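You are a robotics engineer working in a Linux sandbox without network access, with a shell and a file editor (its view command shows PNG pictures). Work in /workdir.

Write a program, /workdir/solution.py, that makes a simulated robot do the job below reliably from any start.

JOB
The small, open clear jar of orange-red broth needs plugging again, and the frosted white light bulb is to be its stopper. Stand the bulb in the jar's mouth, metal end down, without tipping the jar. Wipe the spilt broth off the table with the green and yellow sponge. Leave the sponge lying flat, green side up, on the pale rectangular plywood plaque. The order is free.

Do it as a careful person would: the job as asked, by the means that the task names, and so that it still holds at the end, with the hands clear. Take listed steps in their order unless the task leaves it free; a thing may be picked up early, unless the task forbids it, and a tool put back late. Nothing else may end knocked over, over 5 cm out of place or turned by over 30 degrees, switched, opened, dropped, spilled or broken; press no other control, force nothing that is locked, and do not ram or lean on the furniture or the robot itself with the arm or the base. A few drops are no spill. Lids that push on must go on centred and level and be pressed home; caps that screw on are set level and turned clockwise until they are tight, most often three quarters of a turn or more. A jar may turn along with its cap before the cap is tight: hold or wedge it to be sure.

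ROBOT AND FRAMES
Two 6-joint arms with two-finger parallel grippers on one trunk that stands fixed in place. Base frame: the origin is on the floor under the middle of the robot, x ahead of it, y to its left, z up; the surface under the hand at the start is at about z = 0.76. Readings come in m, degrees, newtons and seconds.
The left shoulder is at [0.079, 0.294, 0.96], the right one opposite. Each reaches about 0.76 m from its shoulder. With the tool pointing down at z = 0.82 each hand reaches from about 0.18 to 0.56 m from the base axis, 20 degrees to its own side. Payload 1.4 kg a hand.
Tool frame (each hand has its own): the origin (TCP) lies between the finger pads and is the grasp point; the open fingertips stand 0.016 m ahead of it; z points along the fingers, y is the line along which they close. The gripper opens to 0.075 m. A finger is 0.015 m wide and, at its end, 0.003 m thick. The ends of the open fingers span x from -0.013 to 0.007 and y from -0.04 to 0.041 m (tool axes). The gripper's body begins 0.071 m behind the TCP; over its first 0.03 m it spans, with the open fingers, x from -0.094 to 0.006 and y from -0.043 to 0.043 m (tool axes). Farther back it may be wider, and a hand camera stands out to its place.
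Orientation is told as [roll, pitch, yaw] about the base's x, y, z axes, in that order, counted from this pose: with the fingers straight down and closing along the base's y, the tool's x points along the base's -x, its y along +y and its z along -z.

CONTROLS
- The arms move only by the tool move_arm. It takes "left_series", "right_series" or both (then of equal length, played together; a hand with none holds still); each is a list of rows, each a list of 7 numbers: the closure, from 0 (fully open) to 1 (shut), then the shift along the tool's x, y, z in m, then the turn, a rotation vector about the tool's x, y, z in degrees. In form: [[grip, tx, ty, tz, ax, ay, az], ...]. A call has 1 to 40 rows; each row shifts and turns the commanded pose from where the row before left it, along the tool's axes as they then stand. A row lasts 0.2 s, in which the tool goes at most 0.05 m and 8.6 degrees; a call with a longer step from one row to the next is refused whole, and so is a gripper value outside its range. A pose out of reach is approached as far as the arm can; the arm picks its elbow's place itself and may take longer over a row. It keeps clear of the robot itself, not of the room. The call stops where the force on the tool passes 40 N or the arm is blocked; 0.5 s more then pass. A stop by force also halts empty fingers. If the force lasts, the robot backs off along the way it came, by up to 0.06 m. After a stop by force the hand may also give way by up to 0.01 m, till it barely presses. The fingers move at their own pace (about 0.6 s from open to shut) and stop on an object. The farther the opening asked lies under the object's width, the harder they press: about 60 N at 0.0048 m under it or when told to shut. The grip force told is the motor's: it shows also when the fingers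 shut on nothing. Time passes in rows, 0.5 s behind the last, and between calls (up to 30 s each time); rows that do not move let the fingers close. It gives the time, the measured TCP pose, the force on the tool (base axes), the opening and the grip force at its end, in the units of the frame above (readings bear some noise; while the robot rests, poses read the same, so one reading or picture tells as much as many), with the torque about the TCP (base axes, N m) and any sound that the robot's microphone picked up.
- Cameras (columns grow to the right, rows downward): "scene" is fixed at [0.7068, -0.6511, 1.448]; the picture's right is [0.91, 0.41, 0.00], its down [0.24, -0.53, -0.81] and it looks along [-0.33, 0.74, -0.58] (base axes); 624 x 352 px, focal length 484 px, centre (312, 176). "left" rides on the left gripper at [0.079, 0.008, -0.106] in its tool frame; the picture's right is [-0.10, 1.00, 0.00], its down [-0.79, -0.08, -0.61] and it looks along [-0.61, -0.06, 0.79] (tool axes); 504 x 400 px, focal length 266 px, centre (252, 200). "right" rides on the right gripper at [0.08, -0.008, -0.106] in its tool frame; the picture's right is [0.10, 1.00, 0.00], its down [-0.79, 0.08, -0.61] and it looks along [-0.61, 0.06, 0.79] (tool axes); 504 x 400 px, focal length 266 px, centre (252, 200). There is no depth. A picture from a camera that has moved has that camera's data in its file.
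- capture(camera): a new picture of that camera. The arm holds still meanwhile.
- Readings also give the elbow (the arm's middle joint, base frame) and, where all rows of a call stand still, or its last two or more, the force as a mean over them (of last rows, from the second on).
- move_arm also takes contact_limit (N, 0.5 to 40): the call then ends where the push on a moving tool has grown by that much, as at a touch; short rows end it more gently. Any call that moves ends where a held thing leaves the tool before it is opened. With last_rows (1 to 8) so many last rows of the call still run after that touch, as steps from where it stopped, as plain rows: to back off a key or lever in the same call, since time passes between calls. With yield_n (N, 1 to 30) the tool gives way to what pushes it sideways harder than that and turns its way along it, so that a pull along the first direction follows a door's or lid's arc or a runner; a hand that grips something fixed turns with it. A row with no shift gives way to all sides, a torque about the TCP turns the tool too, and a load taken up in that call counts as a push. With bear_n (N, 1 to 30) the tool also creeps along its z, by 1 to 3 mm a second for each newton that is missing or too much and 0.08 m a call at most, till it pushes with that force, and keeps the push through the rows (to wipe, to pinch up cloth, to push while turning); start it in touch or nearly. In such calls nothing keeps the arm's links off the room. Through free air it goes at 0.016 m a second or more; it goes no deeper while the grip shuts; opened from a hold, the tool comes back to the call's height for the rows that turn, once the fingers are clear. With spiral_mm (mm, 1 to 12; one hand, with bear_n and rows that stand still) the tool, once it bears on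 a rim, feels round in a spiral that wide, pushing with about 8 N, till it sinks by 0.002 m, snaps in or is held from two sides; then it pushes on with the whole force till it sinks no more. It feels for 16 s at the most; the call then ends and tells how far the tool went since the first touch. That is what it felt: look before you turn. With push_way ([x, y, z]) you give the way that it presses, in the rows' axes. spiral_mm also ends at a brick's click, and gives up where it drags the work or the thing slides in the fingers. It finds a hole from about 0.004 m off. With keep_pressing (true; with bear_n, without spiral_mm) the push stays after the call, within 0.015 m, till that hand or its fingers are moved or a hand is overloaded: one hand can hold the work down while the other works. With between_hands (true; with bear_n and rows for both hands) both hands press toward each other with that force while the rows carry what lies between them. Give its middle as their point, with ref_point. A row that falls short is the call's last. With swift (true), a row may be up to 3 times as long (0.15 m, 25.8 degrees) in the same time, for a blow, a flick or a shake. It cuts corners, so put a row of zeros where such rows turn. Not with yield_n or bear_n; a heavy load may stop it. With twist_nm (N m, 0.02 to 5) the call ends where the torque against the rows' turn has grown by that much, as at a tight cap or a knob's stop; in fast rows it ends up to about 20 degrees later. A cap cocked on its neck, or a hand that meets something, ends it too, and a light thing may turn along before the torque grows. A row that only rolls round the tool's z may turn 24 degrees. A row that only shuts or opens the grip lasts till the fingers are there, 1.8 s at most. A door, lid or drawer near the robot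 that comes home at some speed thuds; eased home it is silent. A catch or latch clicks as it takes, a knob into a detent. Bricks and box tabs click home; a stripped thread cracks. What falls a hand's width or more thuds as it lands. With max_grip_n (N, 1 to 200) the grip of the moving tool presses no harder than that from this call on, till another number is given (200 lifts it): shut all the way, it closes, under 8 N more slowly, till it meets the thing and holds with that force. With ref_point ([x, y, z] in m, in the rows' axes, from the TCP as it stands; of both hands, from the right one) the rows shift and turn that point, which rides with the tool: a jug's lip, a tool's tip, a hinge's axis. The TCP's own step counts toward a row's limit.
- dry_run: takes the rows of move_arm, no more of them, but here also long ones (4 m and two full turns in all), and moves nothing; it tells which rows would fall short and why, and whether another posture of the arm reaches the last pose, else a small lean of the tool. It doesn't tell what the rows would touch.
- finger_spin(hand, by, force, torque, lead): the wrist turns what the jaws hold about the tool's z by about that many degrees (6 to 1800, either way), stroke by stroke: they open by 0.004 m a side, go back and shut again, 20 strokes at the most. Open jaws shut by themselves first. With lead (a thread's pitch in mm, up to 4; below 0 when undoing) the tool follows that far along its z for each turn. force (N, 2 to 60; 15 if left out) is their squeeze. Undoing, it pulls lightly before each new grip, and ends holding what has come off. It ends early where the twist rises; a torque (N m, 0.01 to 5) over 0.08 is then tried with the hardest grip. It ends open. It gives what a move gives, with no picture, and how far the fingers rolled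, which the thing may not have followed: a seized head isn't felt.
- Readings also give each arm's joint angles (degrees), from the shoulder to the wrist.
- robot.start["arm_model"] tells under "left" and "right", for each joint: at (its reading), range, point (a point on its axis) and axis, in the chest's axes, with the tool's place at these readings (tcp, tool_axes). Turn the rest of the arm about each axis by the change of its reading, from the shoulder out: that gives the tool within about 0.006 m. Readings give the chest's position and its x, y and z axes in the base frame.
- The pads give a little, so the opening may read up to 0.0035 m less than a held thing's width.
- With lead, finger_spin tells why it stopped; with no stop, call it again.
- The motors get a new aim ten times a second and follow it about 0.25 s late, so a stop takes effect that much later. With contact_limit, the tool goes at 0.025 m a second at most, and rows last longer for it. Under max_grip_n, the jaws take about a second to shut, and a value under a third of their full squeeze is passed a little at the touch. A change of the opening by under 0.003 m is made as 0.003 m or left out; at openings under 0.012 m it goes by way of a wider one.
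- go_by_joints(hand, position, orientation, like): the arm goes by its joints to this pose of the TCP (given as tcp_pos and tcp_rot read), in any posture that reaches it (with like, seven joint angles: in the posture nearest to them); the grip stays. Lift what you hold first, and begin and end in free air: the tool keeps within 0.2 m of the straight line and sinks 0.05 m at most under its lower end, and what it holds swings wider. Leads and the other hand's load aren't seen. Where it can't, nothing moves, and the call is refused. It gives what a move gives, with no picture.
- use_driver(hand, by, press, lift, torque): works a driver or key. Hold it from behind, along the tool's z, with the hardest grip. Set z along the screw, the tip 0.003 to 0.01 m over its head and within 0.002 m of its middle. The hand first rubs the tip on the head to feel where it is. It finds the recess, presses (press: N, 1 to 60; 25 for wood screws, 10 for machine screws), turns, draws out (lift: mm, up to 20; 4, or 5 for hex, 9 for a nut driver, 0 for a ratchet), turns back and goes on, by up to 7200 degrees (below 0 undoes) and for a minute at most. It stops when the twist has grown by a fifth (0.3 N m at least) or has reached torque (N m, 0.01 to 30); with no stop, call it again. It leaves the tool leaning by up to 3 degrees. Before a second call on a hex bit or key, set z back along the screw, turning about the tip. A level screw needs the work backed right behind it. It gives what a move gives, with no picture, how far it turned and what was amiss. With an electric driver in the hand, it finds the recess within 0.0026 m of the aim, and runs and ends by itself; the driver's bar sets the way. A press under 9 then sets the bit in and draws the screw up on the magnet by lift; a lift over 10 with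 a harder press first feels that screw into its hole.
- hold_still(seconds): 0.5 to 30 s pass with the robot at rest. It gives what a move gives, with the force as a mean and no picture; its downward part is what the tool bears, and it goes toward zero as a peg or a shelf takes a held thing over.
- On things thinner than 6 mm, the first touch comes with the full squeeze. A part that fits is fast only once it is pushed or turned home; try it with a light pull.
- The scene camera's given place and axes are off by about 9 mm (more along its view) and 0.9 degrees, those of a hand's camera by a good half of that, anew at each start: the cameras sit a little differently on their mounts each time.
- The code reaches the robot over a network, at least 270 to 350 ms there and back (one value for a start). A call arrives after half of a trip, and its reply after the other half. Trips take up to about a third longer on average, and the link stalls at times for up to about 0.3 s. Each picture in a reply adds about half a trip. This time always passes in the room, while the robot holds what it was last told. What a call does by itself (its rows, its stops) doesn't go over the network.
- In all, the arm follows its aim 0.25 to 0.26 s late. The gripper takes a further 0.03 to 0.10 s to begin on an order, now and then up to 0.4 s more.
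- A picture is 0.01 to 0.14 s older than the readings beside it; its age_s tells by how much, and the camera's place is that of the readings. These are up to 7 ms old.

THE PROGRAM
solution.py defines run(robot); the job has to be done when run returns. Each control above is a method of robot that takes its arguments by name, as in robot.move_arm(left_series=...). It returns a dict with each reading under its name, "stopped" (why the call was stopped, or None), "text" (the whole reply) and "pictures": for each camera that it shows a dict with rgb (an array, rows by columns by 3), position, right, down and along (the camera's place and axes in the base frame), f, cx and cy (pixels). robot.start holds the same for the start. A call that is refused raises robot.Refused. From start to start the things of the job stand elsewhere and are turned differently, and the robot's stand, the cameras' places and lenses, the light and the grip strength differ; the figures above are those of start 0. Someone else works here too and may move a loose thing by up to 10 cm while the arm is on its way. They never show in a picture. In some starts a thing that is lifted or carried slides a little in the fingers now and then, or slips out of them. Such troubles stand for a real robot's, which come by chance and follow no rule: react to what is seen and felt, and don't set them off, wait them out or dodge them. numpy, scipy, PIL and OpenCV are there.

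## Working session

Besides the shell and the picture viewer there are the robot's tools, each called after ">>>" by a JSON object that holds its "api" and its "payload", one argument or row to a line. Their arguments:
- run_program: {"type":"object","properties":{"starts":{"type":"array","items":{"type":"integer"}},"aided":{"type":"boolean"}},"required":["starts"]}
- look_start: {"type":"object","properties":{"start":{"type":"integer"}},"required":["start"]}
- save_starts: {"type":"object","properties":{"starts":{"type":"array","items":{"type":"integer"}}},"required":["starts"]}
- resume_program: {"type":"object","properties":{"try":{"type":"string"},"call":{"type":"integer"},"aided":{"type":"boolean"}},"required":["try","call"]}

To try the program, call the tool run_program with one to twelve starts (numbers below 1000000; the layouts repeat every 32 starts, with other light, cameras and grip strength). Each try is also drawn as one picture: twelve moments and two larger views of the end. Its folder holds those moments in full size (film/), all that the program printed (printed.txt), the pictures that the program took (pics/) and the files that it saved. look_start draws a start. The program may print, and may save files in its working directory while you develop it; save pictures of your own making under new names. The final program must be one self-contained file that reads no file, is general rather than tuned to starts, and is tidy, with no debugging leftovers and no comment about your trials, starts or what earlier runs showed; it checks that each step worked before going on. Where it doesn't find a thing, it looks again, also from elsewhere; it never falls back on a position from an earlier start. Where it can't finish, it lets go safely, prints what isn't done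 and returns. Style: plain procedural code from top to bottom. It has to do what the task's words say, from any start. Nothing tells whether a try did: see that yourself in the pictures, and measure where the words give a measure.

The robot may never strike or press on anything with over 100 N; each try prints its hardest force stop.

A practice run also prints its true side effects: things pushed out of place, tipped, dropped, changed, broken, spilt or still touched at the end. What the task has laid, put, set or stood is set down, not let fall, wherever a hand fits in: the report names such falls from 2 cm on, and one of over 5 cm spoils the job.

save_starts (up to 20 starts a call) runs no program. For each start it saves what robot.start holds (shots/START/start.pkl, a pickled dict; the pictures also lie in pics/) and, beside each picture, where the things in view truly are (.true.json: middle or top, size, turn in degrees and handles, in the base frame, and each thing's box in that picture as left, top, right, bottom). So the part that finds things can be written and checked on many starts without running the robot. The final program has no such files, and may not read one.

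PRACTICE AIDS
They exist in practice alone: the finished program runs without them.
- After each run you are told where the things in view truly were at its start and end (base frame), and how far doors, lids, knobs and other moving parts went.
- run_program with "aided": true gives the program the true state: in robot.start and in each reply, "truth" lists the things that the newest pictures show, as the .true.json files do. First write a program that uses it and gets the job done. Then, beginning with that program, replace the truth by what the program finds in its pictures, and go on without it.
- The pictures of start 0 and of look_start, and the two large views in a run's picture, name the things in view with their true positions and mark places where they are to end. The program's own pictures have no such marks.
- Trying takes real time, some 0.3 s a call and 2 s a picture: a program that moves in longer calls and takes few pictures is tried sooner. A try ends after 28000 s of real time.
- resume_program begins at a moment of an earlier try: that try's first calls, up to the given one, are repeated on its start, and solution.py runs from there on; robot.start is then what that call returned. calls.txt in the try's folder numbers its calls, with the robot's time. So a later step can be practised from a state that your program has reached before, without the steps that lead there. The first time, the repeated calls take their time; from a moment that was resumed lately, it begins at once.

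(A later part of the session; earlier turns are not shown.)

```bash
cd /workdir && cat dev/parts/3_move.py
```

```text
# ---------------------------------------------------------------- moving

def hand_frame(world, hand):
    """Where the hand truly is, as a frame whose angles are those of a pose."""
    arm = world["arms"][hand]
    joints = joints_for(arm, read_tool(world["reply"], hand))[0]
    return true_tool(arm, joints, world["errors"], hand) @ POINTING_DOWN


def hand_pose(world, hand):
    return pose_of(hand_frame(world, hand))


def joints_to_read(world, hand, frames):
    """What the joints read when the hand truly is at these frames, and the spare reach."""
    errors = world["errors"]
    tools = frames @ POINTING_DOWN @ np.linalg.inv(nudge(errors[ERRORS[hand, "play"]]))
    joints, spare = joints_for(world["arms"][hand], tools)
    return joints - errors[ERRORS[hand, "joints"]], spare


def between(poses, stride):
    """Poses on straight lines through these, at most a stride (m) or 6 degrees apart."""
    path = [np.array(poses[0], float)]
    for pose in poses[1:]:
        change = pose - path[-1]
        count = max(np.linalg.norm(change[:3]) / stride, np.abs(change[3:]).sum() / 6, 1)
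        path += list(path[-1] + np.linspace(0, 1, int(np.ceil(count)) + 1)[1:, None] * change)


def feels_held(world, hand):
    """Whether the fingers' width and force fit the thing that the hand should hold."""
    width, force = (world["reply"][hand + key] for key in ("_gripper_width", "_finger_force"))
    if world["held"][hand]["name"] == "bulb":
        return width > 0.02 and force > 4
    return force > 1.5


def send(world, hand, rows, **options):
    """Play rows of shifts and turns at the hand's present closure; says if all were played."""
    rows = [[world["grip"][hand], *map(float, row)] for row in rows]
    for first in range(0, len(rows), 40):
        world["reply"] = world["robot"].move_arm(
            **{hand + "_series": rows[first:first + 40]}, **options)
        stopped = world["reply"]["stopped"]
        if stopped and "left the tool" not in stopped:
            raise Setback(stopped)
        if world["held"][hand] and not feels_held(world, hand):
            raise Setback(f"the {world['held'][hand]['name']} slipped out of the hand")
        if stopped:
            return False
    return True


def glide(world, hand, poses, stride=0.03, **options):
    """Move the hand through poses.  A soft thing that eases in the grip only delays it."""
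    path = between([hand_pose(world, hand), *poses], stride)
    for _ in range(4):
        tools = tool_at(world["arms"][hand], joints_to_read(world, hand, frame_of(path))[0])
        steps = np.linalg.inv(tools[:-1]) @ tools[1:]
        turns = Rotation.from_matrix(steps[:, :3, :3]).as_rotvec(degrees=True)
        if send(world, hand, [*np.hstack([steps[:, :3, 3], turns]), np.zeros(6)], **options):
            return
        pose = hand_pose(world, hand)
        reached = np.linalg.norm((path - pose) * [1, 1, 1, 0.002, 0.002, 0.002], axis=1).argmin()
        path = between([pose, *path[min(reached + 1, len(path) - 1):]], stride)
    raise Setback("the hand keeps being stopped")


def settle(world, hand, pose, tolerance=0.003):
    """Make up for the sag and friction of the soft joints."""
    for _ in range(4):
        miss = pose - hand_pose(world, hand)
        if np.linalg.norm(miss[:3]) < tolerance and np.abs(miss[3:]).max() < 2:
            return
        glide(world, hand, [pose], 0.01)


def creep(world, hand, pose, stride=0.008):
    """Go straight to a pose in short stretches, each of which corrects the one before."""
    for stop in between([hand_pose(world, hand), pose], 0.022)[1:]:
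        glide(world, hand, [stop], stride)
    settle(world, hand, pose)


def set_grip(world, hand, closure, **options):
    world["grip"][hand] = closure
    send(world, hand, np.zeros((3, 6)), **options)
    return world["reply"][hand + "_gripper_width"]


# ---------------------------------------------------------------- planning

def shifted(poses, up=0.0, back=0.0, aside=0.0):
    """Poses moved up, back against their yaw, and to their left."""
    poses = np.array(poses, float)
    yaw = poses[..., 3]
    poses[..., :3] += up * UP - back * heading(yaw) + aside * heading(yaw + 90)
    return poses


def bearing(world, hand, place):
    """The yaw of a place as seen from an arm's base."""
    x, y = place[:2] - world["arms"][hand]["base"][:2]
    return np.degrees(np.arctan2(y, x))


def posts_of(name, pose):
    """A thing as upright cylinders: x, y, radius, top."""
    x, y, z = pose[:3]
    if name == "jar":
        return [[x, y, JAR_RADIUS, TABLE + JAR_HEIGHT]]
    if name == "cup":
        return [[x, y, CUP_RADIUS, TABLE + CUP_HEIGHT]]
    if name == "bulb":
        return [[x, y, GLOBE_RADIUS, z + GLOBE_RADIUS]]
    half, count, radius = {"sponge": (0.022, 3, 0.035), "plaque": (0.026, 3, 0.043),
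                           "stick": (0.068, 15, -0.005)}[name]
    return [[*(pose[:3] + along * heading(pose[3]))[:2], radius, z]
            for along in np.linspace(-half, half, count)]


def balls_of(held):
    """The gripper and what it holds as balls, in the hand's frame."""
    if not held:
        return GRIPPER
    if held["name"] == "sponge":
        sole = np.pad(SHAPES["sponge"][:, 0] - UP * SPONGE_SIZE[2], ((0, 0), (0, 1)))
        balls = np.vstack([sole, grid([-0.03, 0, 0.03], [-0.016, 0, 0.016], [-0.014], [0.017])])
    else:
        balls = np.array([[0, 0, 0, GLOBE_RADIUS], [0, 0, -0.035, 0.017], [0, 0, -0.064, 0.014]])
    return np.vstack([GRIPPER, np.hstack([carry(held["offset"], balls[:, :3]), balls[:, 3:]])])


def room(world, hand, poses, held=None, ignore=()):
    """How much room (m) is left at poses: to the things, and to the arm's own limits."""
    frames = frame_of(poses)
    joints, spare = joints_to_read(world, hand, frames)
    limits = world["arms"][hand]["limits"]
    leeway = np.minimum(joints - limits[:, 0], limits[:, 1] - joints).min(-1)
    least = np.minimum(spare, 0.12 * leeway)
    balls = balls_of(held)
    centres = carry(frames, balls[:, :3])[..., None, :]
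    for name, pose in world["things"].items():
        if name not in ignore and not (held and name == held["name"]):
            posts = np.array(posts_of(name, pose))
            aside = np.linalg.norm(centres[..., :2] - posts[:, :2], axis=-1) - posts[:, 2]
            above = centres[..., 2] - posts[:, 3]
            gaps = np.hypot(aside.clip(0), above.clip(0)) + np.maximum(aside, above).clip(None, 0)
            least = np.minimum(least, (gaps - balls[:, 3:]).min((-2, -1)))
    return least


def choose(world, hand, poses, stations, costs, held=None, ignore=()):
    """The best of these poses and its merit: the room round it less its cost (m).

    stations lists shifts (up, back) from the pose at which the hand has to fit too.
    """
    least = np.min([room(world, hand, shifted(poses, *station), held, ignore)
                    for station in [(0, 0), *stations]], 0).clip(None, AMPLE)
    merits = least - costs - 0.1 * (least < 0.004)
    return poses[merits.argmax()], merits.max()


def share_in_view(world, hand, poses, points):
    """For each pose, the share of these points that the hand's camera sees past the hand."""
    camera = POINTING_DOWN @ true_mount(world, hand, world["errors"])
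    balls = balls_of(world["held"][hand])[len(CAMERA_BALLS):]
    centres = carry(np.linalg.inv(camera), balls[:, :3])
    widths = np.arcsin(balls[:, 3].clip(0.012) / np.linalg.norm(centres, axis=1))
    rays = unit(carry(np.linalg.inv(frame_of(poses) @ camera), points))
    in_picture = np.all(np.abs(rays[..., :2]) < rays[..., 2:] * [0.88, 0.69], -1)
    return np.mean(in_picture & np.all(rays @ unit(centres).T < np.cos(widths), -1), -1)


def choose_view(world, hand, pose, points):
    """A pose near this one, with room round it, from which the hand's camera sees the points."""
    options = grid([0.07, 0.1, 0.13, 0.16], np.arange(-0.03, 0.16, 0.03),
                   np.arange(-0.12, 0.13, 0.03), [-25, 0, 25])
    poses = shifted(np.tile(pose, (len(options), 1)), *options.T[:3, :, None])
    poses[:, 3] += options[:, 3]
    costs = (0.05 * (1 - share_in_view(world, hand, poses, points))
             + 0.05 * np.linalg.norm(options[:, :3], axis=1) + 0.00005 * np.abs(options[:, 3]))
    return choose(world, hand, poses, [(-0.01, 0)], costs, world["held"][hand])[0]


def travel(world, hand, goal):
    """Go to a pose by the best of several ways up, across and down."""
    start, held = hand_pose(world, hand), world["held"][hand]
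    balls, base = balls_of(held), world["arms"][hand]["base"]

    def over(pose, height, drawn_in):
        inward = unit((base - pose[:3]) * [1, 1, 0])
        return pose + np.append(drawn_in * inward + UP * max(0, height - pose[2]), np.zeros(3))

    def cost(route):
        path = between([start, *route], 0.015)
        steps = np.diff(path[:, :3], axis=0)
        lowest = (carry(frame_of(path), balls[:, :3])[..., 2] - balls[:, 3]).min(1)
        low_way = np.linalg.norm(steps[:, :2], axis=1) @ ramp(lowest[1:], OVER_ALL, OVER_ALL - 0.05)
        tight = (1 - room(world, hand, path, held) / AMPLE).clip(0)
        return np.sum(tight**2) + np.linalg.norm(steps, axis=1).sum() + 2.5 * low_way

    routes = [[goal]] + [[over(start, height, first), over(goal, height, last), goal]
                         for height, first, last in grid(np.arange(0.85, 1.02, 0.03), *[[0, 0.06]] * 2)]
    glide(world, hand, min(routes, key=cost), 0.02 if held else 0.03)
```

```bash
cd /workdir && cat dev/parts/4_job.py; cat dev/wrap.py dev/mk.py dev/lg.sh dev/common.py
```

```text
# ---------------------------------------------------------------- looking

def check_grip(world, shot):
    """Make sure that the hand which took this picture holds its thing, and see how."""
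    hand = shot["camera"]
    held = world["held"][hand]
    if held["name"] == "bulb":
        offset, share = fit_held_bulb(world, shot)
        if share < 0.45:
            raise Setback("the bulb does not show in the hand")
        held["offset"] = offset
    else:
        camera = POINTING_DOWN @ true_mount(world, hand, world["errors"])
        top = carry(held["offset"], grid(np.linspace(-0.03, 0.01, 9), np.linspace(-0.012, 0.012, 5), [0]))
        if np.nan_to_num(sample(shot["maps"]["green"], project(shot, camera, top)[0])).mean() < 0.5:
            raise Setback("the sponge does not show in the hand")


def look(world, hand):
    """Look with the scene camera and a hand's; returns the shots."""
    shots = [take_shot(world, "scene"), take_shot(world, hand)]
    read_shots(world, shots)
    if world["held"][hand]:
        check_grip(world, shots[1])
    return shots


def seen_in(shots):
    return set().union(*[shot["shows"] for shot in shots])


def look_around(world, hand, names):
    """Look from place to place till the hand is calibrated and these things have been seen."""
    missing, least = set(names), 1 if hand in world["aligned"] else 2
    for count, view in enumerate(VIEWS[hand], 1):
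        travel(world, hand, view)
        missing -= seen_in(look(world, hand))
        if count >= least and hand in world["aligned"] and not missing:
            return
    raise Unfinished(f"could not find the {' or '.join(missing) or 'way of the camera'}")


def close_in(world, hand, name, plan, views):
    """Near a thing by way of ever closer views; returns the pose at which to work on it.

    plan() gives that pose, and each of views(pose) the pose for a look.
    """
    work, stage = plan(), 0
    for _ in range(12):
        view = views[stage](work)
        travel(world, hand, view)
        settle(world, hand, view, 0.008)
        seen = name in seen_in(look(world, hand))
        if not seen:
            look_around(world, hand, [name])
        before, work = work, plan()
        change = np.abs(work - before)
        if not seen or change[:3].max() > 0.04:
            stage = 0
        elif change[:3].max() < 0.012 and change[3:].max() < 11:
            stage += 1
        if stage == len(views):
            return work
    raise Unfinished(f"could not get at the {name}")


def release(world, hand, way_out):
    """Open the hand, and leave by way of these shifts (up, back)."""
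    pose = hand_pose(world, hand)
    world["held"][hand] = None
    set_grip(world, hand, 0.0)
    glide(world, hand, [shifted(pose, *shift) for shift in way_out], 0.01)


# ---------------------------------------------------------------- the sponge

def sponge_in_hand(tilt):
    hand = frame_of([0, 0, -SPONGE_GRIP_DEPTH, 0, tilt, 0])
    return {"name": "sponge", "offset": np.linalg.inv(hand), "tilt": tilt}


def plan_strokes(world, held):
    """A sideways stroke from beside the spill across most of it: its ends and its merit."""
    spill, z = world["spill"], TABLE + SPONGE_SIZE[2] - SPONGE_GRIP_DEPTH
    middle = spill.mean(0)
    options = grid(np.arange(-60, 61, 10), np.arange(-0.03, 0.031, 0.005), [-1, 1], [0.02, 0.03, 0.04])
    yaws, (_, back, side, beyond) = bearing(world, "left", middle) + options[:, 0], options.T[..., None]
    along = np.abs(heading(yaws) @ (spill - middle).T + back)
    across = side * (heading(yaws + 90) @ (spill - middle).T)
    before = across.max(1, keepdims=True) + SPONGE_SIZE[1] / 2
    inside = np.minimum(SPONGE_SIZE[0] / 2 - along, 0.02 + beyond + across)
    poses = np.array([[*middle[:2], z, yaw, held["tilt"], 0] for yaw in yaws])
    stops = np.stack([shifted(poses, 0, back, side * aside)
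                      for aside in (before, -beyond, before + 0.015, 0)], 1)
    least = room(world, "left", stops, held).min(1).clip(None, AMPLE)
    merits = (least - 0.1 * (least < 0.004) - 0.1 * (1 - ramp(inside, 0, 0.014).mean(1))
              - 0.00005 * np.abs(options[:, 0]) + 0.1 * options[:, 3])
    return stops[merits.argmax(), :2], merits.max()


def plan_laying(world, held):
    """The hand's pose for laying the sponge on the plaque, lengthwise if it can, and its merit."""
    plaque = world["things"]["plaque"]
    z = plaque[2] + SPONGE_SIZE[2] - SPONGE_GRIP_DEPTH
    yaws = wrap(plaque[3] + np.arange(0, 360, 10))
    poses = np.array([[*plaque[:2], z, yaw, held["tilt"], 0] for yaw in yaws])
    costs = (0.00015 * np.abs(wrap(yaws - plaque[3], 180))
             + 0.00001 * np.abs(yaws - bearing(world, "left", plaque)))
    return choose(world, "left", poses, [(0.03, 0), (0.07, 0.02)], costs, held, ["plaque"])


def plan_sponge_grip(world):
    """A grip across the sponge, at a tilt that also suits the spill and the plaque."""
    sponge = world["things"]["sponge"]
    poses = np.array([[*(sponge[:3] - UP * SPONGE_GRIP_DEPTH), wrap(sponge[3] + turn), tilt, 0]
                      for turn, tilt in grid([0, 180], [0, 10, 20, 30, 40])])
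    costs = 0.00002 * np.abs(poses[:, 3] - bearing(world, "left", sponge))
    for tilt in np.unique(poses[:, 4]):
        held = sponge_in_hand(tilt)
        merit = plan_laying(world, held)[1] - 0.0001 * abs(tilt - 20)
        if world["spill"] is not None:
            merit += plan_strokes(world, held)[1]
        costs[poses[:, 4] == tilt] -= merit
    return choose(world, "left", poses, [(0.05, 0), (0.1, 0.02)], costs, None, ["sponge", "plaque"])[0]


def pick_sponge(world):
    grip = close_in(world, "left", "sponge", lambda: plan_sponge_grip(world),
                    [lambda pose: shifted(pose, 0.11, 0.03), lambda pose: shifted(pose, 0.05)])
    creep(world, "left", grip)
    set_grip(world, "left", SPONGE_CLOSURE)
    world["held"]["left"] = sponge_in_hand(grip[4])
    del world["things"]["sponge"]
    creep(world, "left", shifted(grip, 0.04))
    check_grip(world, take_shot(world, "left"))


def locate_spill(world):
    """Find the puddle with the left hand's camera facing it, so that all of it shows."""
    for view in VIEWS["left"][[2, 1, 0, 5, 4]]:
        travel(world, "left", view)
        shots = look(world, "left")
        spill = find_spill(world, shots) if "jar" in seen_in(shots) else None
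        if spill is not None:
            area = spill[:, None] + grid(*[[-0.008, 0, 0.008]] * 2, [0])
            world["spill"], world["wet area"] = spill, np.unique(area.reshape(-1, 3).round(4), axis=0)
            redness = [redness_of_table(world, shot, world["wet area"]) for shot in shots]
            if np.isfinite(redness).any(0).mean() > 0.97:
                return
    if world["spill"] is None:
        raise Unfinished("could not find the spill")


def check_spill(world, pose):
    """What is left of the puddle, or None, seen from near this pose."""
    area = world["wet area"]
    redness = np.full(len(area), np.nan)
    for _ in range(3):
        unseen = area[np.isnan(redness)]
        travel(world, "left", choose_view(world, "left", pose, unseen[::1 + len(unseen) // 40]))
        for shot in look(world, "left"):
            redness = np.fmax(redness, redness_of_table(world, shot, area))
        if np.isfinite(redness).mean() > 0.97:
            break
    wet = np.nan_to_num(redness) > 1.5
    return area[wet] if wet.sum() >= 5 else None


def rub(world, start, turn):
    """Press the sponge on the table at one pose and rub it to another and back, twice."""
    travel(world, "left", shifted(start, 0.03))
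    creep(world, "left", start)
    down = -UP @ (hand_frame(world, "left") @ POINTING_DOWN)[:3, :3]
    press = {"bear_n": WIPING_FORCE, "push_way": down.tolist()}
    send(world, "left", np.zeros((5, 6)), **press)
    for end in (turn, start, turn, start):
        way = unit(end[:2] - hand_pose(world, "left")[:2])
        for _ in range(4):
            pose = hand_pose(world, "left")
            if way @ (end[:2] - pose[:2]) < 0.005:
                break
            glide(world, "left", [np.append(end[:2], pose[2:])], 0.012, **press)
    creep(world, "left", shifted(start, 0.045))


def wipe(world):
    """Rub the sponge to and fro over the spill till the pictures show none of it."""
    held = world["held"]["left"]
    for _ in range(5):
        travel(world, "left", shifted(plan_strokes(world, held)[0][0], 0.07))
        look(world, "left")
        start, turn = plan_strokes(world, held)[0]
        rub(world, start, turn)
        world["spill"] = check_spill(world, start)
        if world["spill"] is None:
            return
    raise Unfinished("some of the spill is left")


def lay_sponge(world):
    held = world["held"]["left"]

    def beside(pose):
        plaque = carry(frame_of(world["things"]["plaque"]), SHAPES["plaque"][:, 0])
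        return choose_view(world, "left", pose, plaque)

    pose = close_in(world, "left", "plaque", lambda: plan_laying(world, held)[0], [beside])
    travel(world, "left", shifted(pose, 0.05))
    look(world, "left")
    if np.linalg.norm((world["things"]["plaque"] - pose)[:2]) > 0.01:
        raise Setback("the plaque has been moved")
    creep(world, "left", pose)
    world["things"]["sponge"] = pose * [1, 1, 1, 1, 0, 0] + [0, 0, SPONGE_GRIP_DEPTH, 0, 0, 0]
    release(world, "left", [(0.04, 0), (0.08, 0.02)])


def sponge_is_on_plaque(world):
    sponge, plaque = world["things"]["sponge"], world["things"]["plaque"]
    return np.linalg.norm((sponge - plaque)[:2]) < 0.018


def clean_up(world):
    """Wipe up the spill and lay the sponge on the plaque."""
    if not world["held"]["left"]:
        look_around(world, "left", {"sponge"} | {"plaque", "jar", "bulb"} - set(world["things"]))
        if world["wet area"] is None:
            locate_spill(world)
        pick_sponge(world)
    if world["spill"] is not None:
        wipe(world)
    lay_sponge(world)
    if "sponge" not in seen_in(look(world, "left")):
        look_around(world, "left", ["sponge"])
    if not sponge_is_on_plaque(world):
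        raise Setback("the sponge is not on the plaque")
    travel(world, "left", PARKED["left"])


# ---------------------------------------------------------------- the bulb

def plan_seating(world, hand, held):
    """The hand's pose that seats the bulb in the jar's mouth, and its merit."""
    jar = world["things"]["jar"]
    options = grid(np.arange(-180, 180, 5), [0, -4, 4, -8, 8])
    mouths = frame_of([[*jar[:2], TABLE + JAR_HEIGHT, yaw, lean, 0] for yaw, lean in options])
    poses = pose_of(mouths @ assemble(np.eye(3), UP * SEATED) @ np.linalg.inv(held["offset"]))
    costs = 0.0001 * np.abs(poses[:, 3] - bearing(world, hand, jar)) + 0.002 * np.abs(options[:, 1])
    return choose(world, hand, poses, [(0.04, 0), (0.075, 0), (0.04, 0.06)], costs, held, ["jar"])


def plan_bulb_grip(world, hand):
    """A grip round the globe, tilted enough to reach the jar, and its merit."""
    bulb = world["things"]["bulb"]
    options = grid(np.arange(-50, 51, 10), np.arange(30, 76, 5))
    poses = np.array([[*bulb[:3], bearing(world, hand, bulb) + turn, tilt, 0] for turn, tilt in options])
    costs = 0.0001 * np.abs(options[:, 0]) + 0.0002 * np.abs(options[:, 1] - 45)
    for tilt in np.unique(options[:, 1]):
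        held = {"name": "bulb", "offset": np.linalg.inv(frame_of([0, 0, 0, 0, tilt, 0]))}
        costs[options[:, 1] == tilt] -= plan_seating(world, hand, held)[1]
    return choose(world, hand, poses, [(0.03, 0.035), (0.08, 0.04), (0.09, 0)], costs, None,
                  ["bulb", "cup"])


def pick_bulb(world, hand):
    grip = close_in(world, hand, "bulb", lambda: plan_bulb_grip(world, hand)[0],
                    [lambda pose: shifted(pose, 0.12, 0.09), lambda pose: shifted(pose, 0.07, 0.045)])
    glide(world, hand, [shifted(grip, 0.03, 0.03)], 0.012)
    creep(world, hand, grip)
    width = set_grip(world, hand, 1.0, max_grip_n=BULB_GRIP_FORCE)
    if abs(width - 2 * GLOBE_RADIUS) > 0.006:
        raise Setback("the bulb is not in the hand")
    bulb = frame_of([*world["things"].pop("bulb")[:3], grip[3], 0, 0])
    offset = np.linalg.inv(hand_frame(world, hand)) @ bulb
    offset[1, 3] = 0
    world["held"][hand] = {"name": "bulb", "offset": offset}
    world["bulb lifted"] = True
    creep(world, hand, shifted(grip, 0.045))
    glide(world, hand, [shifted(grip, 0.09)], 0.012)
    check_grip(world, take_shot(world, hand))


def seat_bulb(world, hand):
    def plan():
        return plan_seating(world, hand, world["held"][hand])[0]

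    def beside(pose):
        ring = carry(frame_of(world["things"]["jar"]), SHAPES["jar"][:, 0])
        return choose_view(world, hand, pose, ring)

    pose = close_in(world, hand, "jar", plan, [beside])
    travel(world, hand, shifted(pose, 0.07))
    for height in (0.07, 0.04):
        creep(world, hand, shifted(pose, height))
        look(world, hand)
        before, pose = pose, plan()
        if np.abs(pose - before)[:3].max() > 0.008 or np.abs(pose - before)[3:].max() > 6:
            raise Setback("the bulb is out of line with the jar")
        settle(world, hand, shifted(pose, height), 0.002)
    creep(world, hand, pose)
    world["things"]["bulb"] = np.array([*world["things"]["jar"][:2], TABLE + JAR_HEIGHT + SEATED, 0, 0, 0])
    tilt = np.radians(pose[4])
    release(world, hand, [(0.06 * np.cos(tilt), 0.06 * np.sin(tilt)), (0.08, 0.08)])


def bulb_is_in_jar(world):
    return np.linalg.norm((world["things"]["bulb"] - world["things"]["jar"])[:2]) < 0.008


def plug_jar(world):
    """Stand the bulb in the jar's mouth."""
    hand = next((hand for hand in HANDS if world["held"][hand]), None)
    if hand is None:
        if "bulb" not in world["things"]:
            look_around(world, "right", ["bulb"])
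        hand = max(HANDS, key=lambda hand: plan_bulb_grip(world, hand)[1] + 0.01 * (hand == "right"))
        look_around(world, hand, ["jar", "bulb"])
        pick_bulb(world, hand)
    seat_bulb(world, hand)
    if not {"bulb", "jar"} <= seen_in(look(world, hand)):
        look_around(world, hand, ["bulb", "jar"])
    if not bulb_is_in_jar(world):
        raise Setback("the bulb is not in the jar")
    travel(world, hand, PARKED[hand])


# ---------------------------------------------------------------- the job

def recover(world):
    """Open the hands that hold nothing, and lift both clear of the things."""
    for hand in HANDS:
        if world["held"][hand] and not feels_held(world, hand):
            world["held"][hand] = None
        if not world["held"][hand] and world["grip"][hand]:
            set_grip(world, hand, 0.0)
        pose = hand_pose(world, hand)
        if pose[2] < 0.95:
            glide(world, hand, [shifted(pose, min(0.08, 0.96 - pose[2]))], 0.01)


def run(robot):
    world = new_world(robot)
    for hand in HANDS:
        calibrate_mount(world, make_shot(world, hand, robot.start["pictures"][hand]))
    read_shots(world, [make_shot(world, "scene", robot.start["pictures"]["scene"])])
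    for step in (clean_up, plug_jar):
        try:
            for _ in range(4):
                try:
                    step(world)
                    break
                except Setback as trouble:
                    print(trouble)
                    recover(world)
        except (Unfinished, Setback) as trouble:
            print(trouble)
            return
import pickle, copy, time, traceback
np.set_printoptions(precision=3, suppress=True, linewidth=200)
_LOG = open('log.txt', 'w'); _REC = {'calls': [], 'looks': []}; _T = {}; _N = [0]; _W = [None]
def _P(*a): print(f'[{_N[0]}]', *a, file=_LOG, flush=True)
def _truth(L):
    for t in L:
        if 'centre' not in t: continue
        y = t.get('yaw', 0)
        if 'corners' in t:
            c = np.array(t['corners'])[:, :2]; d = c[0]-c[3]+c[1]-c[2]; d2 = c[0]-c[1]+c[3]-c[2]
            if np.linalg.norm(d2) > np.linalg.norm(d): d = d2
            y = np.degrees(np.arctan2(d[1], d[0]))
        n = {'frosted bulb': 'bulb', 'bead jar': 'jar', 'plywood plaque': 'plaque', 'wide craft stick': 'stick', 'white mixing cup': 'cup', 'sponge': 'sponge'}.get(t['name'])
        if not n: continue
        v = np.array([*t['centre'], y, t.get('tilt', 0)]); w = _W[0]
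        hs = [h for h in HANDS if w and w['held'][h] and w['held'][h]['name'] == n]
        if hs:
            F = hand_frame(w, hs[0]) @ w['held'][hs[0]]['offset']; p = pose_of(F)
            c = F[:3, 3] - F[:3, 2] * (0.016 if n == 'sponge' else 0.023)
            _P('   held', n, 'true-est', ((v[:3]-c)*1e3).round(0), 'tilt true', v[4], 'est', p[4:].round(0), 'dyaw %.0f' % wrap(v[3]-p[3], 180) if n == 'sponge' else '', ('corners z', [k[2] for k in t['corners']]) if n == 'sponge' else '')
        elif n in _T and np.linalg.norm(v[:3]-_T[n][:3]) > 0.004: _P('   TRUTH MOVED', n, _T[n], '->', v)
        _T[n] = v
class _R:
    def __init__(s, r): s.r = r; s.start = r.start; s.Refused = r.Refused; s.caps = 0
    def capture(s, **k):
        r = s.r.capture(**k); _N[0] += 1; _truth(r.get('truth', []))
        for p in r['pictures'].values(): p['n'] = s.caps
        s.caps += 1
        _REC['calls'].append(('capture', k, {'pictures': {c: {a: b for a, b in p.items() if a != 'rgb'} for c, p in r['pictures'].items()}, 'truth': r.get('truth')})); return r
    def move_arm(s, **k):
        r = s.r.move_arm(**k); _N[0] += 1; h = 'left' if 'left_series' in k else 'right'
        _REC['calls'].append(('move_arm', k, {a: b for a, b in r.items() if a != 'pictures'}))
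        w = dict(_W[0], reply=r); snd = [l for l in r['text'].splitlines() if 'sound' in l.lower() or 'heard' in l.lower()]
        print(f'[{_N[0]}]  mv', h[0], len(k[h+'_series']), hand_pose(w, h), 'F', np.round(r[h+'_ft_force']).astype(int), 'w', r[h+'_gripper_width'], r[h+'_finger_force'], 't', r['time'], *[a for a in k if 'series' not in a], r['stopped'] or '', *snd, file=_LOG, flush=True)
        return r
def _trace(name):
    f = globals()[name]
    def g(*a, **k):
        _P('>', name, *[x for x in a[1:] if isinstance(x, (str, list))])
        try: return f(*a, **k)
        except (Setback, Unfinished) as e:
            if not getattr(e, 'told', 0): _P('!!', name, type(e).__name__, e); e.told = 1
            raise
    globals()[name] = g
for _n in 'look_around pick_sponge locate_spill wipe lay_sponge pick_bulb seat_bulb release recover clean_up plug_jar let_go put_bulb_back turn_bulb'.split():
    if _n in globals(): _trace(_n)
_new_world, _make_shot, _read_shots, _run, _check_spill = new_world, make_shot, read_shots, run, check_spill
def new_world(r): _W[0] = _new_world(r); return _W[0]
def make_shot(w, c, p): s = _make_shot(w, c, p); s['n'] = p.get('n', -1); return s
def _state(w): return copy.deepcopy({k: v for k, v in w.items() if k not in ('robot', 'reply')}) | {'reply': {a: b for a, b in w['reply'].items() if a != 'pictures'}}
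def read_shots(w, shots):
    _REC['looks'].append((_N[0], _state(w), [(s['camera'], s['n']) for s in shots], copy.deepcopy(_T))); t0 = time.time()
    r = _read_shots(w, shots); th = w['things']
    _P('look', *[s['camera'][0] + ':' + ','.join(sorted(n[:2] for n in s['shows'])) for s in shots], '|', *[(f"{n[:2]}({(th[n][0]-_T[n][0])*1e3:.0f},{(th[n][1]-_T[n][1])*1e3:.0f})" if n in _T else f"{n[:2]}{th[n][:4]}") for n in sorted(r)], '%.1fs' % (time.time()-t0))
    return r
_fit_held_bulb = fit_held_bulb
def fit_held_bulb(w, s):
    o, share = _fit_held_bulb(w, s); _P('   bulbfit %.2f' % share, (o[:3, 3]*1e3).round(1), pose_of(hand_frame(w, s['camera']) @ o)[4:].round(0), 'true tilt', _T['bulb'][4] if 'bulb' in _T else None); return o, share
def check_spill(*a):
    r = _check_spill(*a); _P('spill left', None if r is None else len(r)); return r
def run(robot):
    _truth(robot.start.get('truth', [])); _REC['start'] = {a: b for a, b in robot.start.items() if a != 'pictures'}
    try: _run(_R(robot))
    except Exception: _P(traceback.format_exc()); raise
    finally: _REC['end'] = _state(_W[0]); pickle.dump(_REC, open('rec.pkl', 'wb'))
import sys,glob
# usage: mk.py [extra files...]  -> solution.py
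src=''.join(open(f).read() for f in sorted(glob.glob('/workdir/dev/parts/*.py')))
for f in sys.argv[1:]: src+='\n\n'+open(f).read()
open('/workdir/solution.py','w').write(src); compile(src,'s','exec'); print(len(src.splitlines()),'lines')
#!/bin/bash
# compact log: drop moves and held lines
grep -v -e '  mv ' -e ' held ' "$1/log.txt" | cut -c1-${2:-150}
import pickle,json,numpy as np,cv2
from scipy.spatial.transform import Rotation
np.set_printoptions(precision=4,suppress=True,linewidth=170)
def load(s):
    st=pickle.load(open(f'/workdir/shots/{s}/start.pkl','rb')); T={}; B={}
    for c in ['scene','left','right']:
        B[c]={}
        for t in json.load(open(f'/workdir/shots/{s}/pics/000_{c}.true.json'))['things']:
            if 'centre' in t:
                T[t['name']]=t
                if 'box' in t: B[c][t['name']]=t['box']
    return st,truth(T.values()),B
def truth(L):
    T={}
    for t in L:
        if 'centre' not in t: continue
        y=t.get('yaw',0)
        if 'corners' in t:
            c=np.array(t['corners'])[:,:2]; d=c[0]-c[3]+c[1]-c[2]; d2=c[0]-c[1]+c[3]-c[2]
            if np.linalg.norm(d2)>np.linalg.norm(d): d=d2
            y=np.degrees(np.arctan2(d[1],d[0]))
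        n={'frosted bulb':'bulb','bead jar':'jar','plywood plaque':'plaque','wide craft stick':'stick','white mixing cup':'cup'}.get(t['name'],t['name'])
        T[n]=np.array([*t['centre'],y])
    return T
def proj(p,X):
    d=np.asarray(X)-p['position']; z=d@p['along']
    return np.stack([p['cx']+p['f']*(d@p['right'])/z,p['cy']+p['f']*(d@p['down'])/z],-1)
import glob,os
def pic(f):
    j=json.load(open(f[:-4]+'.json')); p={k:(np.array(v) if isinstance(v,list) else v) for k,v in j.items()}
    p['rgb']=cv2.imread(f)[...,::-1].copy(); return p
class Run:
    def __init__(s,d):
        s.d='/workdir/runs/'+d; s.R=pickle.load(open(s.d+'/rec.pkl','rb')); s.files=[f for f in sorted(glob.glob(s.d+'/pics/*.png')) if not os.path.basename(f).startswith('000_')]
    def pic(s,c,n): return pic(s.d+f'/pics/000_{c}.png') if n<0 else pic(s.files[n])
    def look(s,S,i):
        import copy
        n,w,sh,T=s.R['looks'][i]; w=copy.deepcopy(w); shots=[]
        for c,k in sh:
            p=s.pic(c,k); x=S.make_shot(w,c,p); x['rgb']=p['rgb']; shots.append(x)
        return n,w,shots,T
    def at(s,S,n): return s.look(S,[l[0] for l in s.R['looks']].index(n))
def dots(im,m,col=(0,255,255),k=1):
    for u in m: cv2.circle(im,tuple(int(x) for x in np.clip(u*k+(k-1)/2+.5,-99,9999)),1,col,-1)
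```

```bash
cd /workdir && sed -n 130,200p dev/parts/2_see.py; dev/lg.sh runs/009_start2 130; for s in 0 4 5 6 7 8 9; do echo == $s; grep -e 'TRUTH MOVED' -e '!!' -e 'spill left' runs/009_start$s/log.txt | cut -c1-150; tail -3 runs/009_start$s/log.txt | head -1 | cut -c1-140; done
```

```text
def outline(name, frames, eye):
    """The outlines (..., n, 2, 3) of a thing at these frames, seen from the eye."""
    if name == "whole bulb":
        return np.concatenate([outline("bulb", frames, eye), neck_outline(frames, eye)], -3)
    shape = SHAPES[name]
    if name == "bulb":
        toward = eye - frames[..., :3, 3]
        distance = np.linalg.norm(toward, axis=-1, keepdims=True)
        side = unit(np.cross(toward, frames[..., :3, 2]))
        axes = np.stack([np.cross(side, toward / distance), side, toward / distance], -1)
        near = np.minimum(GLOBE_RADIUS / distance, 0.9)
        frames = assemble(axes * np.sqrt(1 - near**2)[..., None],
                          frames[..., :3, 3] + toward * near**2)
    strokes = carry(frames, shape.reshape(-1, 3)).reshape(frames.shape[:-2] + shape.shape)
    if name == "sponge":
        up = frames[..., None, :3, 2]
        outward = np.cross(strokes[..., 1, :] - strokes[..., 0, :], up)
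        side_shows = np.sum(outward * (eye - strokes[..., 0, :]), -1, keepdims=True) > 0
        strokes = strokes - (side_shows * up * SPONGE_GREEN)[..., None, :]
    return strokes


def draw(shot, camera, strokes):
    """The strokes' middles and outward normals in the picture, and its scale there."""
    pixels, scale = project(shot, camera, strokes)
    way = unit(pixels[..., 1, :] - pixels[..., 0, :])
    return pixels.mean(-2), way[..., ::-1] * [-1, 1], scale[..., 0, :]


def agreement(shot, camera, name, strokes, slack):
    """For each outline, the share of it that has the thing's colour inside only."""
    middles, normals, scale = draw(shot, camera, strokes)
    mask = shot["maps"][LOOKS[name][0]]
    step = normals * np.maximum(slack * scale, 1.8)
    if name == "jar":
        step = normals * (max(slack, 0.004) * scale + 1.2)
        inside = np.fmax.reduce([sample(mask, middles + k * step) for k in (-0.35, 0, 0.35)])
        outside = (sample(mask, middles + step) + sample(mask, middles - step)) / 2
    elif name == "whole bulb":
        colour = shot["maps"]["colour"]
        change = np.linalg.norm(sample(colour, middles - step) - sample(colour, middles + step), axis=-1)
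        inside, outside = sample(mask, middles - step) * ramp(change, 10, 60), 0
    else:
        inside, outside = sample(mask, middles - step), sample(mask, middles + step)
    return np.nan_to_num(inside - outside).clip(-0.3, 1).mean(-1)


def rate_poses(shot, camera, name, poses, slack):
    """How well a thing at each of these poses fits the picture, from 0 to 1."""
    score = agreement(shot, camera, name, outline(name, frame_of(poses), camera[:3, 3]), slack)
    if name == "jar":
        broth = poses[:, :3] - UP * (RING_HEIGHT - BROTH_HEIGHT)
        red = sample(shot["maps"]["red"], project(shot, camera, broth)[0])
        score = score * (0.6 + 0.4 * np.nan_to_num(red, nan=0.7))
    return score


def resting_z(world, name, places):
    """The height of a thing's origin where it rests at these places."""
    def within(other, distance):
        return other in things and np.linalg.norm(places - things[other][:2], axis=-1) < distance

    things = world["things"]
    if name == "sponge":
        z = SPONGE_SIZE[2] + PLAQUE_SIZE[2] * within("plaque", 0.045)
    elif name == "bulb":
        z = BULB_LENGTH + 0.004
        if world["bulb lifted"]:
            z = np.where(within("cup", 0.03), z, GLOBE_RADIUS)
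            z = np.where(within("jar", 0.025), JAR_HEIGHT + SEATED, z)
    else:
[0] look s:bu,ja,pl,sp,st | bu(12,-3) ja(9,-5) pl(12,-7) sp(14,-9) st(9,-6) 2.0s
[0] > clean_up
[0] > look_around left
[3] look s:bu,ja,pl,sp,st l:pl,sp | bu(5,-5) ja(2,-6) pl(5,-8) sp(4,-10) st(2,-7) 3.1s
[6] look s:bu,ja,pl,sp,st l:ja,pl | bu(3,-6) ja(1,-7) pl(2,-9) sp(2,-10) st(-0,-7) 2.1s
[6] > locate_spill
[9] look s:bu,ja,pl,sp,st l:pl,sp | bu(-1,-1) ja(-3,-3) pl(-2,-4) sp(-3,-4) st(-4,-3) 2.3s
[9] > pick_sponge
[12] look s:bu,ja,pl,sp,st l:bu,pl,sp | bu(-3,-2) ja(-6,-3) pl(-5,-5) sp(-7,-5) st(-7,-3) 4.9s
[15] look s:bu,ja,pl,sp,st l:pl,sp | bu(-6,-2) ja(-8,-3) pl(-9,-4) sp(-11,-6) st(-10,-3) 3.1s
[22] > wipe
[25] look s:bu,ja,pl,st l:ja | bu(-15,-1) ja(-19,-1) pl(-19,-4) st(-21,-1) 1.2s
[48]    TRUTH MOVED stick [  0.664   0.063   0.761 -23.      0.   ] -> [ 0.667  0.049  0.761 -5.     0.   ]
[49] look s:bu,ja,pl,st l:ja,st | bu(-17,-1) ja(-21,-0) pl(-21,-4) st(-23,-1) 1.2s
[49] spill left None
[49] > lay_sponge
[52] look s:bu,ja,pl,st l:bu,pl | bu(-23,2) ja(-26,2) pl(-28,-0) st(-28,2) 1.7s
[55] look s:bu,ja,pl,st l:st | bu(-24,2) ja(-26,2) pl(-27,-0) st(-33,2) 1.2s
[59] > release left [(0.04, 0), (0.08, 0.02)]
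[62]    TRUTH MOVED sponge [  0.413   0.027   0.835 -39.719   0.   ] -> [  0.416   0.028   0.788 -40.011   0.   ]
[63] look s:bu,ja,sp,st l:sp,st | bu(-24,3) ja(-27,2) sp(-28,-0) st(-29,2) 1.6s
[64] > plug_jar
[64] > look_around right ['jar', 'bulb']
[67] look s:bu,ja,sp,st r:bu,ja,sp,st | bu(-22,3) ja(-26,3) sp(-21,-3) st(-27,3) 1.7s
[70] look s:bu,ja,sp,st r:bu,ja,sp,st | bu(-20,4) ja(-25,4) sp(-23,-1) st(-26,4) 3.1s
[70] > pick_bulb right
[73] look s:bu,ja,sp,st r:bu,ja,st | bu(-20,4) ja(-24,5) sp(-24,1) st(-25,5) 1.5s
[76] look s:bu,ja,sp,st r:bu,st | bu(-19,4) ja(-23,5) sp(-23,1) st(-25,5) 1.6s
[82] !! pick_bulb Setback the bulb slipped out of the hand
[82] > recover
[84] > plug_jar
[84] > look_around right ['bulb']
[86]    TRUTH MOVED bulb [  0.48   -0.19    0.817 -90.      0.   ] -> [  0.485  -0.188   0.817 -94.      0.   ]
[86]    TRUTH MOVED cup [  0.48  -0.19   0.79 -90.     0.  ] -> [  0.486  -0.194   0.79  -89.      0.   ]
[87] look s:bu,ja,sp,st r:bu,ja,sp,st | bu(-19,4) ja(-23,5) sp(-22,-0) st(-25,5) 2.2s
[87] > look_around right ['jar', 'bulb']
[90] look s:bu,ja,sp,st r:bu,ja,sp,st | bu(-18,4) ja(-23,5) sp(-22,-0) st(-25,5) 1.5s
[90] > pick_bulb right
[93] look s:bu,ja,sp,st r:bu,ja,st | bu(-18,5) ja(-23,5) sp(-22,1) st(-24,5) 1.3s
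[96] look s:bu,ja,sp,st r:bu,st | bu(-17,5) ja(-23,5) sp(-22,0) st(-25,6) 1.3s
[104]    bulbfit 0.86 [ 3.3  0.2 -0.6] [1. 0.] true tilt 0.0
[104] > seat_bulb right
[108] look s:ja,sp,st r:ja,st | ja(-18,9) sp(-18,4) st(-21,9) 1.0s
[108]    bulbfit 0.86 [ 3.6  0.2 -0.6] [-2. -0.] true tilt 1.0
[113] look s:ja,st r:ja | ja(-15,11) st(-19,12) 1.0s
[113]    bulbfit 0.86 [ 3.6  0.3 -0.2] [-0.  0.] true tilt 1.0
[120] look s:ja,st r:ja,st | ja(-14,12) st(-18,13) 1.0s
[120]    bulbfit 0.82 [ 3.7  0.2 -0.1] [-0.  0.] true tilt 1.0
[127] > release right [(np.float64(0.03808071286833061), np.float64(0.04636657532576413)), (0.08, 0.08)]
[130]    TRUTH MOVED bulb [  0.628  -0.025   0.895 -80.      1.   ] -> [  0.633  -0.023   0.856 -80.      1.   ]
[131] look s:bu,ja,sp,st r:bu,ja,st | bu(-15,12) ja(-14,13) sp(-15,6) st(-27,14) 1.4s
== 0
[45]    TRUTH MOVED stick [  0.714   0.113   0.761 -23.      0.   ] -> [  0.716   0.117   0.761 -27.      0.   ]
[46] spill left None
[60]    TRUTH MOVED sponge [  0.369  -0.057   0.836 -40.862   0.   ] -> [  0.373  -0.058   0.788 -41.845   0.   ]
[108]    TRUTH MOVED bulb [  0.664   0.022   0.89  -85.      2.   ] -> [  0.673   0.026   0.856 -79.      0.   ]
[108]    TRUTH MOVED bulb [  0.664   0.022   0.89  -85.      2.   ] -> [  0.673   0.026   0.856 -79.      0.   ]
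== 4
[45] spill left None
[58]    TRUTH MOVED sponge [ 0.375 -0.084  0.841  3.066  0.   ] -> [ 0.372 -0.079  0.788  2.895  0.   ]
[105]    TRUTH MOVED bulb [  0.614  -0.036   0.895 -85.      0.   ] -> [  0.618  -0.032   0.856 -85.      0.   ]
[105]    TRUTH MOVED bulb [  0.614  -0.036   0.895 -85.      0.   ] -> [  0.618  -0.032   0.856 -85.      0.   ]
== 5
[43]    TRUTH MOVED stick [  0.614   0.113   0.761 -23.      0.   ] -> [  0.615   0.118   0.761 -27.      0.   ]
[44] spill left None
[56]    TRUTH MOVED sponge [  0.307  -0.078   0.834 -89.31    0.   ] -> [  0.312  -0.075   0.788 -89.36    0.   ]
[101]    TRUTH MOVED bulb [  0.546  -0.089   0.898 -90.      0.   ] -> [  0.55   -0.088   0.856 -89.      1.   ]
[101]    TRUTH MOVED bulb [  0.546  -0.089   0.898 -90.      0.   ] -> [  0.55   -0.088   0.856 -89.      1.   ]
== 6
[44]    TRUTH MOVED stick [  0.714   0.113   0.761 -23.      0.   ] -> [  0.719   0.122   0.761 -34.      0.   ]
[45] spill left None
[58]    TRUTH MOVED sponge [ 0.409 -0.097  0.834 66.666  0.   ] -> [ 0.415 -0.098  0.788 69.031  0.   ]
[103]    TRUTH MOVED bulb [  0.634  -0.068   0.897 -89.      2.   ] -> [  0.635  -0.064   0.856 -92.      1.   ]
[103]    TRUTH MOVED bulb [  0.634  -0.068   0.897 -89.      2.   ] -> [  0.635  -0.064   0.856 -92.      1.   ]
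== 7
[48]    TRUTH MOVED stick [  0.664   0.163   0.761 -23.      0.   ] -> [ 0.663  0.147  0.761 -9.     0.   ]
[49] spill left None
[63]    TRUTH MOVED sponge [ 0.448  0.023  0.835 20.041  0.   ] -> [ 0.447  0.029  0.788 17.126  0.   ]
[110]    TRUTH MOVED bulb [  0.597   0.084   0.897 -82.      2.   ] -> [  0.602   0.089   0.856 -83.      1.   ]
[110]    TRUTH MOVED bulb [  0.597   0.084   0.897 -82.      2.   ] -> [  0.602   0.089   0.856 -83.      1.   ]
== 8
[44]    TRUTH MOVED stick [  0.664   0.113   0.761 -23.      0.   ] -> [  0.666   0.119   0.761 -28.      0.   ]
[45] spill left None
[58]    TRUTH MOVED sponge [  0.348  -0.089   0.835 -66.312   0.   ] -> [  0.354  -0.087   0.788 -65.583   0.   ]
[99]    TRUTH MOVED bulb [  0.601   0.013   0.899 -81.      1.   ] -> [  0.603   0.017   0.856 -89.      1.   ]
[99]    TRUTH MOVED bulb [  0.601   0.013   0.899 -81.      1.   ] -> [  0.603   0.017   0.856 -89.      1.   ]
== 9
[49] spill left None
[61]    TRUTH MOVED sponge [ 0.367  0.085  0.835 20.395  0.   ] -> [ 0.365  0.09   0.788 18.232  0.   ]
[105]    TRUTH MOVED bulb [  0.554   0.012   0.9   -86.      0.   ] -> [  0.557   0.011   0.856 -86.      1.   ]
[105]    TRUTH MOVED bulb [  0.554   0.012   0.9   -86.      0.   ] -> [  0.557   0.011   0.856 -86.      1.   ]
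```

```bash
cd /workdir && sed -n '/^\[73\]/,/^\[87\]/p' runs/009_start2/log.txt | cut -c1-220; echo; sed -n '/^\[22\]/,/^\[49\]/p' runs/009_start2/log.txt | cut -c1-200; ls runs/009_start2 runs/009_start2/film
```

```text
[73] look s:bu,ja,sp,st r:bu,ja,st | bu(-20,4) ja(-24,5) sp(-24,1) st(-25,5) 1.5s
[74]  mv r 6 [ 0.418 -0.198  0.915 16.313 51.173 -0.484] F [ 0 -2  2] w 0.075 0.1 t 150.0 
[76] look s:bu,ja,sp,st r:bu,st | bu(-19,4) ja(-23,5) sp(-23,1) st(-25,5) 1.6s
[77]  mv r 5 [ 0.433 -0.194  0.871 15.88  50.015 -0.077] F [-1 -1  1] w 0.075 0.1 t 154.8 
[78]  mv r 4 [ 0.443 -0.191  0.85  15.84  49.112 -0.057] F [-3 -1  2] w 0.075 0.0 t 156.5 
[79]  mv r 4 [ 0.46  -0.187  0.84  15.896 49.812  0.001] F [-4  0  1] w 0.075 0.1 t 158.1 
[80]  mv r 3 [ 0.462 -0.186  0.84  15.758 50.31   0.051] F [-3 -1  0] w 0.0653 15.8 t 160.2 max_grip_n 
[81]  mv r 3 [ 0.459 -0.187  0.845 15.759 48.805  0.117] F [-1 -1 -4] w 0.0653 16.3 t 161.6 
[82]  mv r 5 [ 0.467 -0.183  0.879 15.632 52.006  0.214] F [-2  0  1] w 0.0465 0.1 t 164.2 stopped in row 5 (right hand): the held thing left the tool; the commanded pose is now the measured one
[82] !! pick_bulb Setback the bulb slipped out of the hand
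[82] > recover
[83]  mv r 3 [ 0.467 -0.184  0.878 15.461 51.602  0.277] F [1 0 0] w 0.075 0.1 t 165.8 
[84]  mv r 9 [ 0.463 -0.185  0.948 15.477 49.998  0.327] F [ 1  0 -2] w 0.075 0.1 t 168.4 
[84] > plug_jar
[84] > look_around right ['bulb']
[85]  mv r 8 [ 0.3   -0.22   0.981 29.707 25.267 -0.118] F [ 1  0 -2] w 0.075 0.1 t 170.9 
[86]    TRUTH MOVED bulb [  0.48   -0.19    0.817 -90.      0.   ] -> [  0.485  -0.188   0.817 -94.      0.   ]
[86]    TRUTH MOVED cup [  0.48  -0.19   0.79 -90.     0.  ] -> [  0.486  -0.194   0.79  -89.      0.   ]
[87] look s:bu,ja,sp,st r:bu,ja,sp,st | bu(-19,4) ja(-23,5) sp(-22,-0) st(-25,5) 2.2s

[22]    held sponge true-est [ 9.  7. -7.] tilt true 0.0 est [ 0. -0.] dyaw -0 ('corners z', [0.797, 0.796, 0.796, 0.797])
[22] > wipe
[23]  mv l 23 [  0.547   0.164   0.861 -12.766  20.514  -0.147] F [3 0 1] w 0.0362 7.1 t 49.0 
[24]    held sponge true-est [ 8. -3.  9.] tilt true 0.0 est [ 1. -0.] dyaw -1 ('corners z', [0.851, 0.85, 0.849, 0.851])
[25]    held sponge true-est [ 8. -3.  9.] tilt true 0.0 est [ 1. -0.] dyaw -1 ('corners z', [0.851, 0.85, 0.849, 0.851])
[25] look s:bu,ja,pl,st l:ja | bu(-15,-1) ja(-19,-1) pl(-19,-4) st(-21,-1) 1.2s
[26]  mv l 5 [  0.54    0.165   0.821 -12.794  20.881  -0.131] F [-4  0  1] w 0.0362 7.5 t 53.3 
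[27]  mv l 4 [  0.54    0.167   0.801 -12.978  20.188   0.036] F [-7  2  1] w 0.0362 7.4 t 55.0 
[28]  mv l 4 [  0.542   0.166   0.787 -12.88   20.188   0.041] F [ 5 -2  2] w 0.0362 7.3 t 56.6 
[29]  mv l 2 [  0.542   0.167   0.784 -12.875  20.388   0.025] F [ 3 -1  2] w 0.0365 7.7 t 57.9 
[30]  mv l 5 [  0.542   0.167   0.782 -12.873  20.588   0.018] F [0 0 3] w 0.0365 8.3 t 59.8 bear_n push_way 
[31]  mv l 11 [  0.528   0.075   0.78  -12.455  22.379   1.696] F [-4  5  4] w 0.0365 8.5 t 62.8 bear_n push_way 
[32]  mv l 3 [  0.525   0.066   0.778 -12.304  23.542   2.843] F [7 0 4] w 0.0365 8.5 t 64.2 bear_n push_way 
[33]  mv l 2 [  0.52    0.061   0.778 -12.203  24.562   2.677] F [7 1 4] w 0.0365 8.9 t 65.5 bear_n push_way 
[34]  mv l 10 [  0.534   0.112   0.774 -12.503  25.714  -6.75 ] F [-1 -5  6] w 0.0365 8.8 t 68.4 bear_n push_way 
[35]  mv l 6 [  0.541   0.172   0.774 -13.087  25.995  -5.686] F [-4 -4  6] w 0.0365 8.8 t 70.4 bear_n push_way 
[36]  mv l 11 [  0.53    0.116   0.774 -12.299  25.487   4.042] F [-3  6  7] w 0.0365 9.3 t 73.5 bear_n push_way 
[37]  mv l 6 [  0.509   0.056   0.777 -12.28   24.593   2.745] F [1 3 6] w 0.0365 8.6 t 75.5 bear_n push_way 
[38]  mv l 11 [  0.53    0.111   0.772 -13.158  24.709  -6.909] F [-3 -5  7] w 0.0365 9.6 t 78.6 bear_n push_way 
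[39]  mv l 6 [  0.544   0.175   0.774 -13.073  25.507  -5.418] F [ 4 -6  6] w 0.0365 9.5 t 80.6 bear_n push_way 
[40]  mv l 4 [  0.535   0.192   0.781 -12.979  21.022  -0.348] F [-5  0  3] w 0.0365 8.0 t 82.3 
[41]  mv l 6 [  0.533   0.182   0.8   -12.999  18.913   0.341] F [-5  2  1] w 0.0362 7.3 t 84.3 
[42]  mv l 6 [  0.54    0.169   0.826 -12.681  19.484  -0.147] F [0 0 0] w 0.0362 7.9 t 86.6 
[43]  mv l 2 [  0.541   0.167   0.826 -12.785  19.785  -0.041] F [ 3 -1  0] w 0.0362 7.7 t 87.9 
[44]  mv l 2 [  0.537   0.167   0.823 -12.885  19.286  -0.034] F [10 -2  0] w 0.0362 7.0 t 89.1 
[45]  mv l 2 [  0.537   0.168   0.824 -12.882  19.286  -0.043] F [-2  0 -3] w 0.0362 7.9 t 90.4 
[46]  mv l 2 [  0.541   0.167   0.831 -12.878  20.286  -0.066] F [ 2  0 -2] w 0.0362 7.7 t 91.7 
[47]  mv l 12 [  0.53    0.229   0.871 -12.8    22.433   0.613] F [0 0 2] w 0.0362 8.0 t 95.0 
[48]    held sponge true-est [21.  3. -2.] tilt true 0.0 est [2. 1.] dyaw -1 ('corners z', [0.85, 0.849, 0.847, 0.849])
[48]    TRUTH MOVED stick [  0.664   0.063   0.761 -23.      0.   ] -> [ 0.667  0.049  0.761 -5.     0.   ]
[49]    held sponge true-est [21.  3. -2.] tilt true 0.0 est [2. 1.] dyaw -1 ('corners z', [0.85, 0.848, 0.847, 0.849])
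runs/009_start2:
calls.txt
film
film.png
log.txt
pics
printed.txt
rec.pkl
solution.py

runs/009_start2/film:
00_0s.png
01_15s.png
02_28s.png
03_49s.png
04_73s.png
05_95s.png
06_111s.png
07_134s.png
08_160s.png
09_186s.png
10_215s.png
11_248s.png
```

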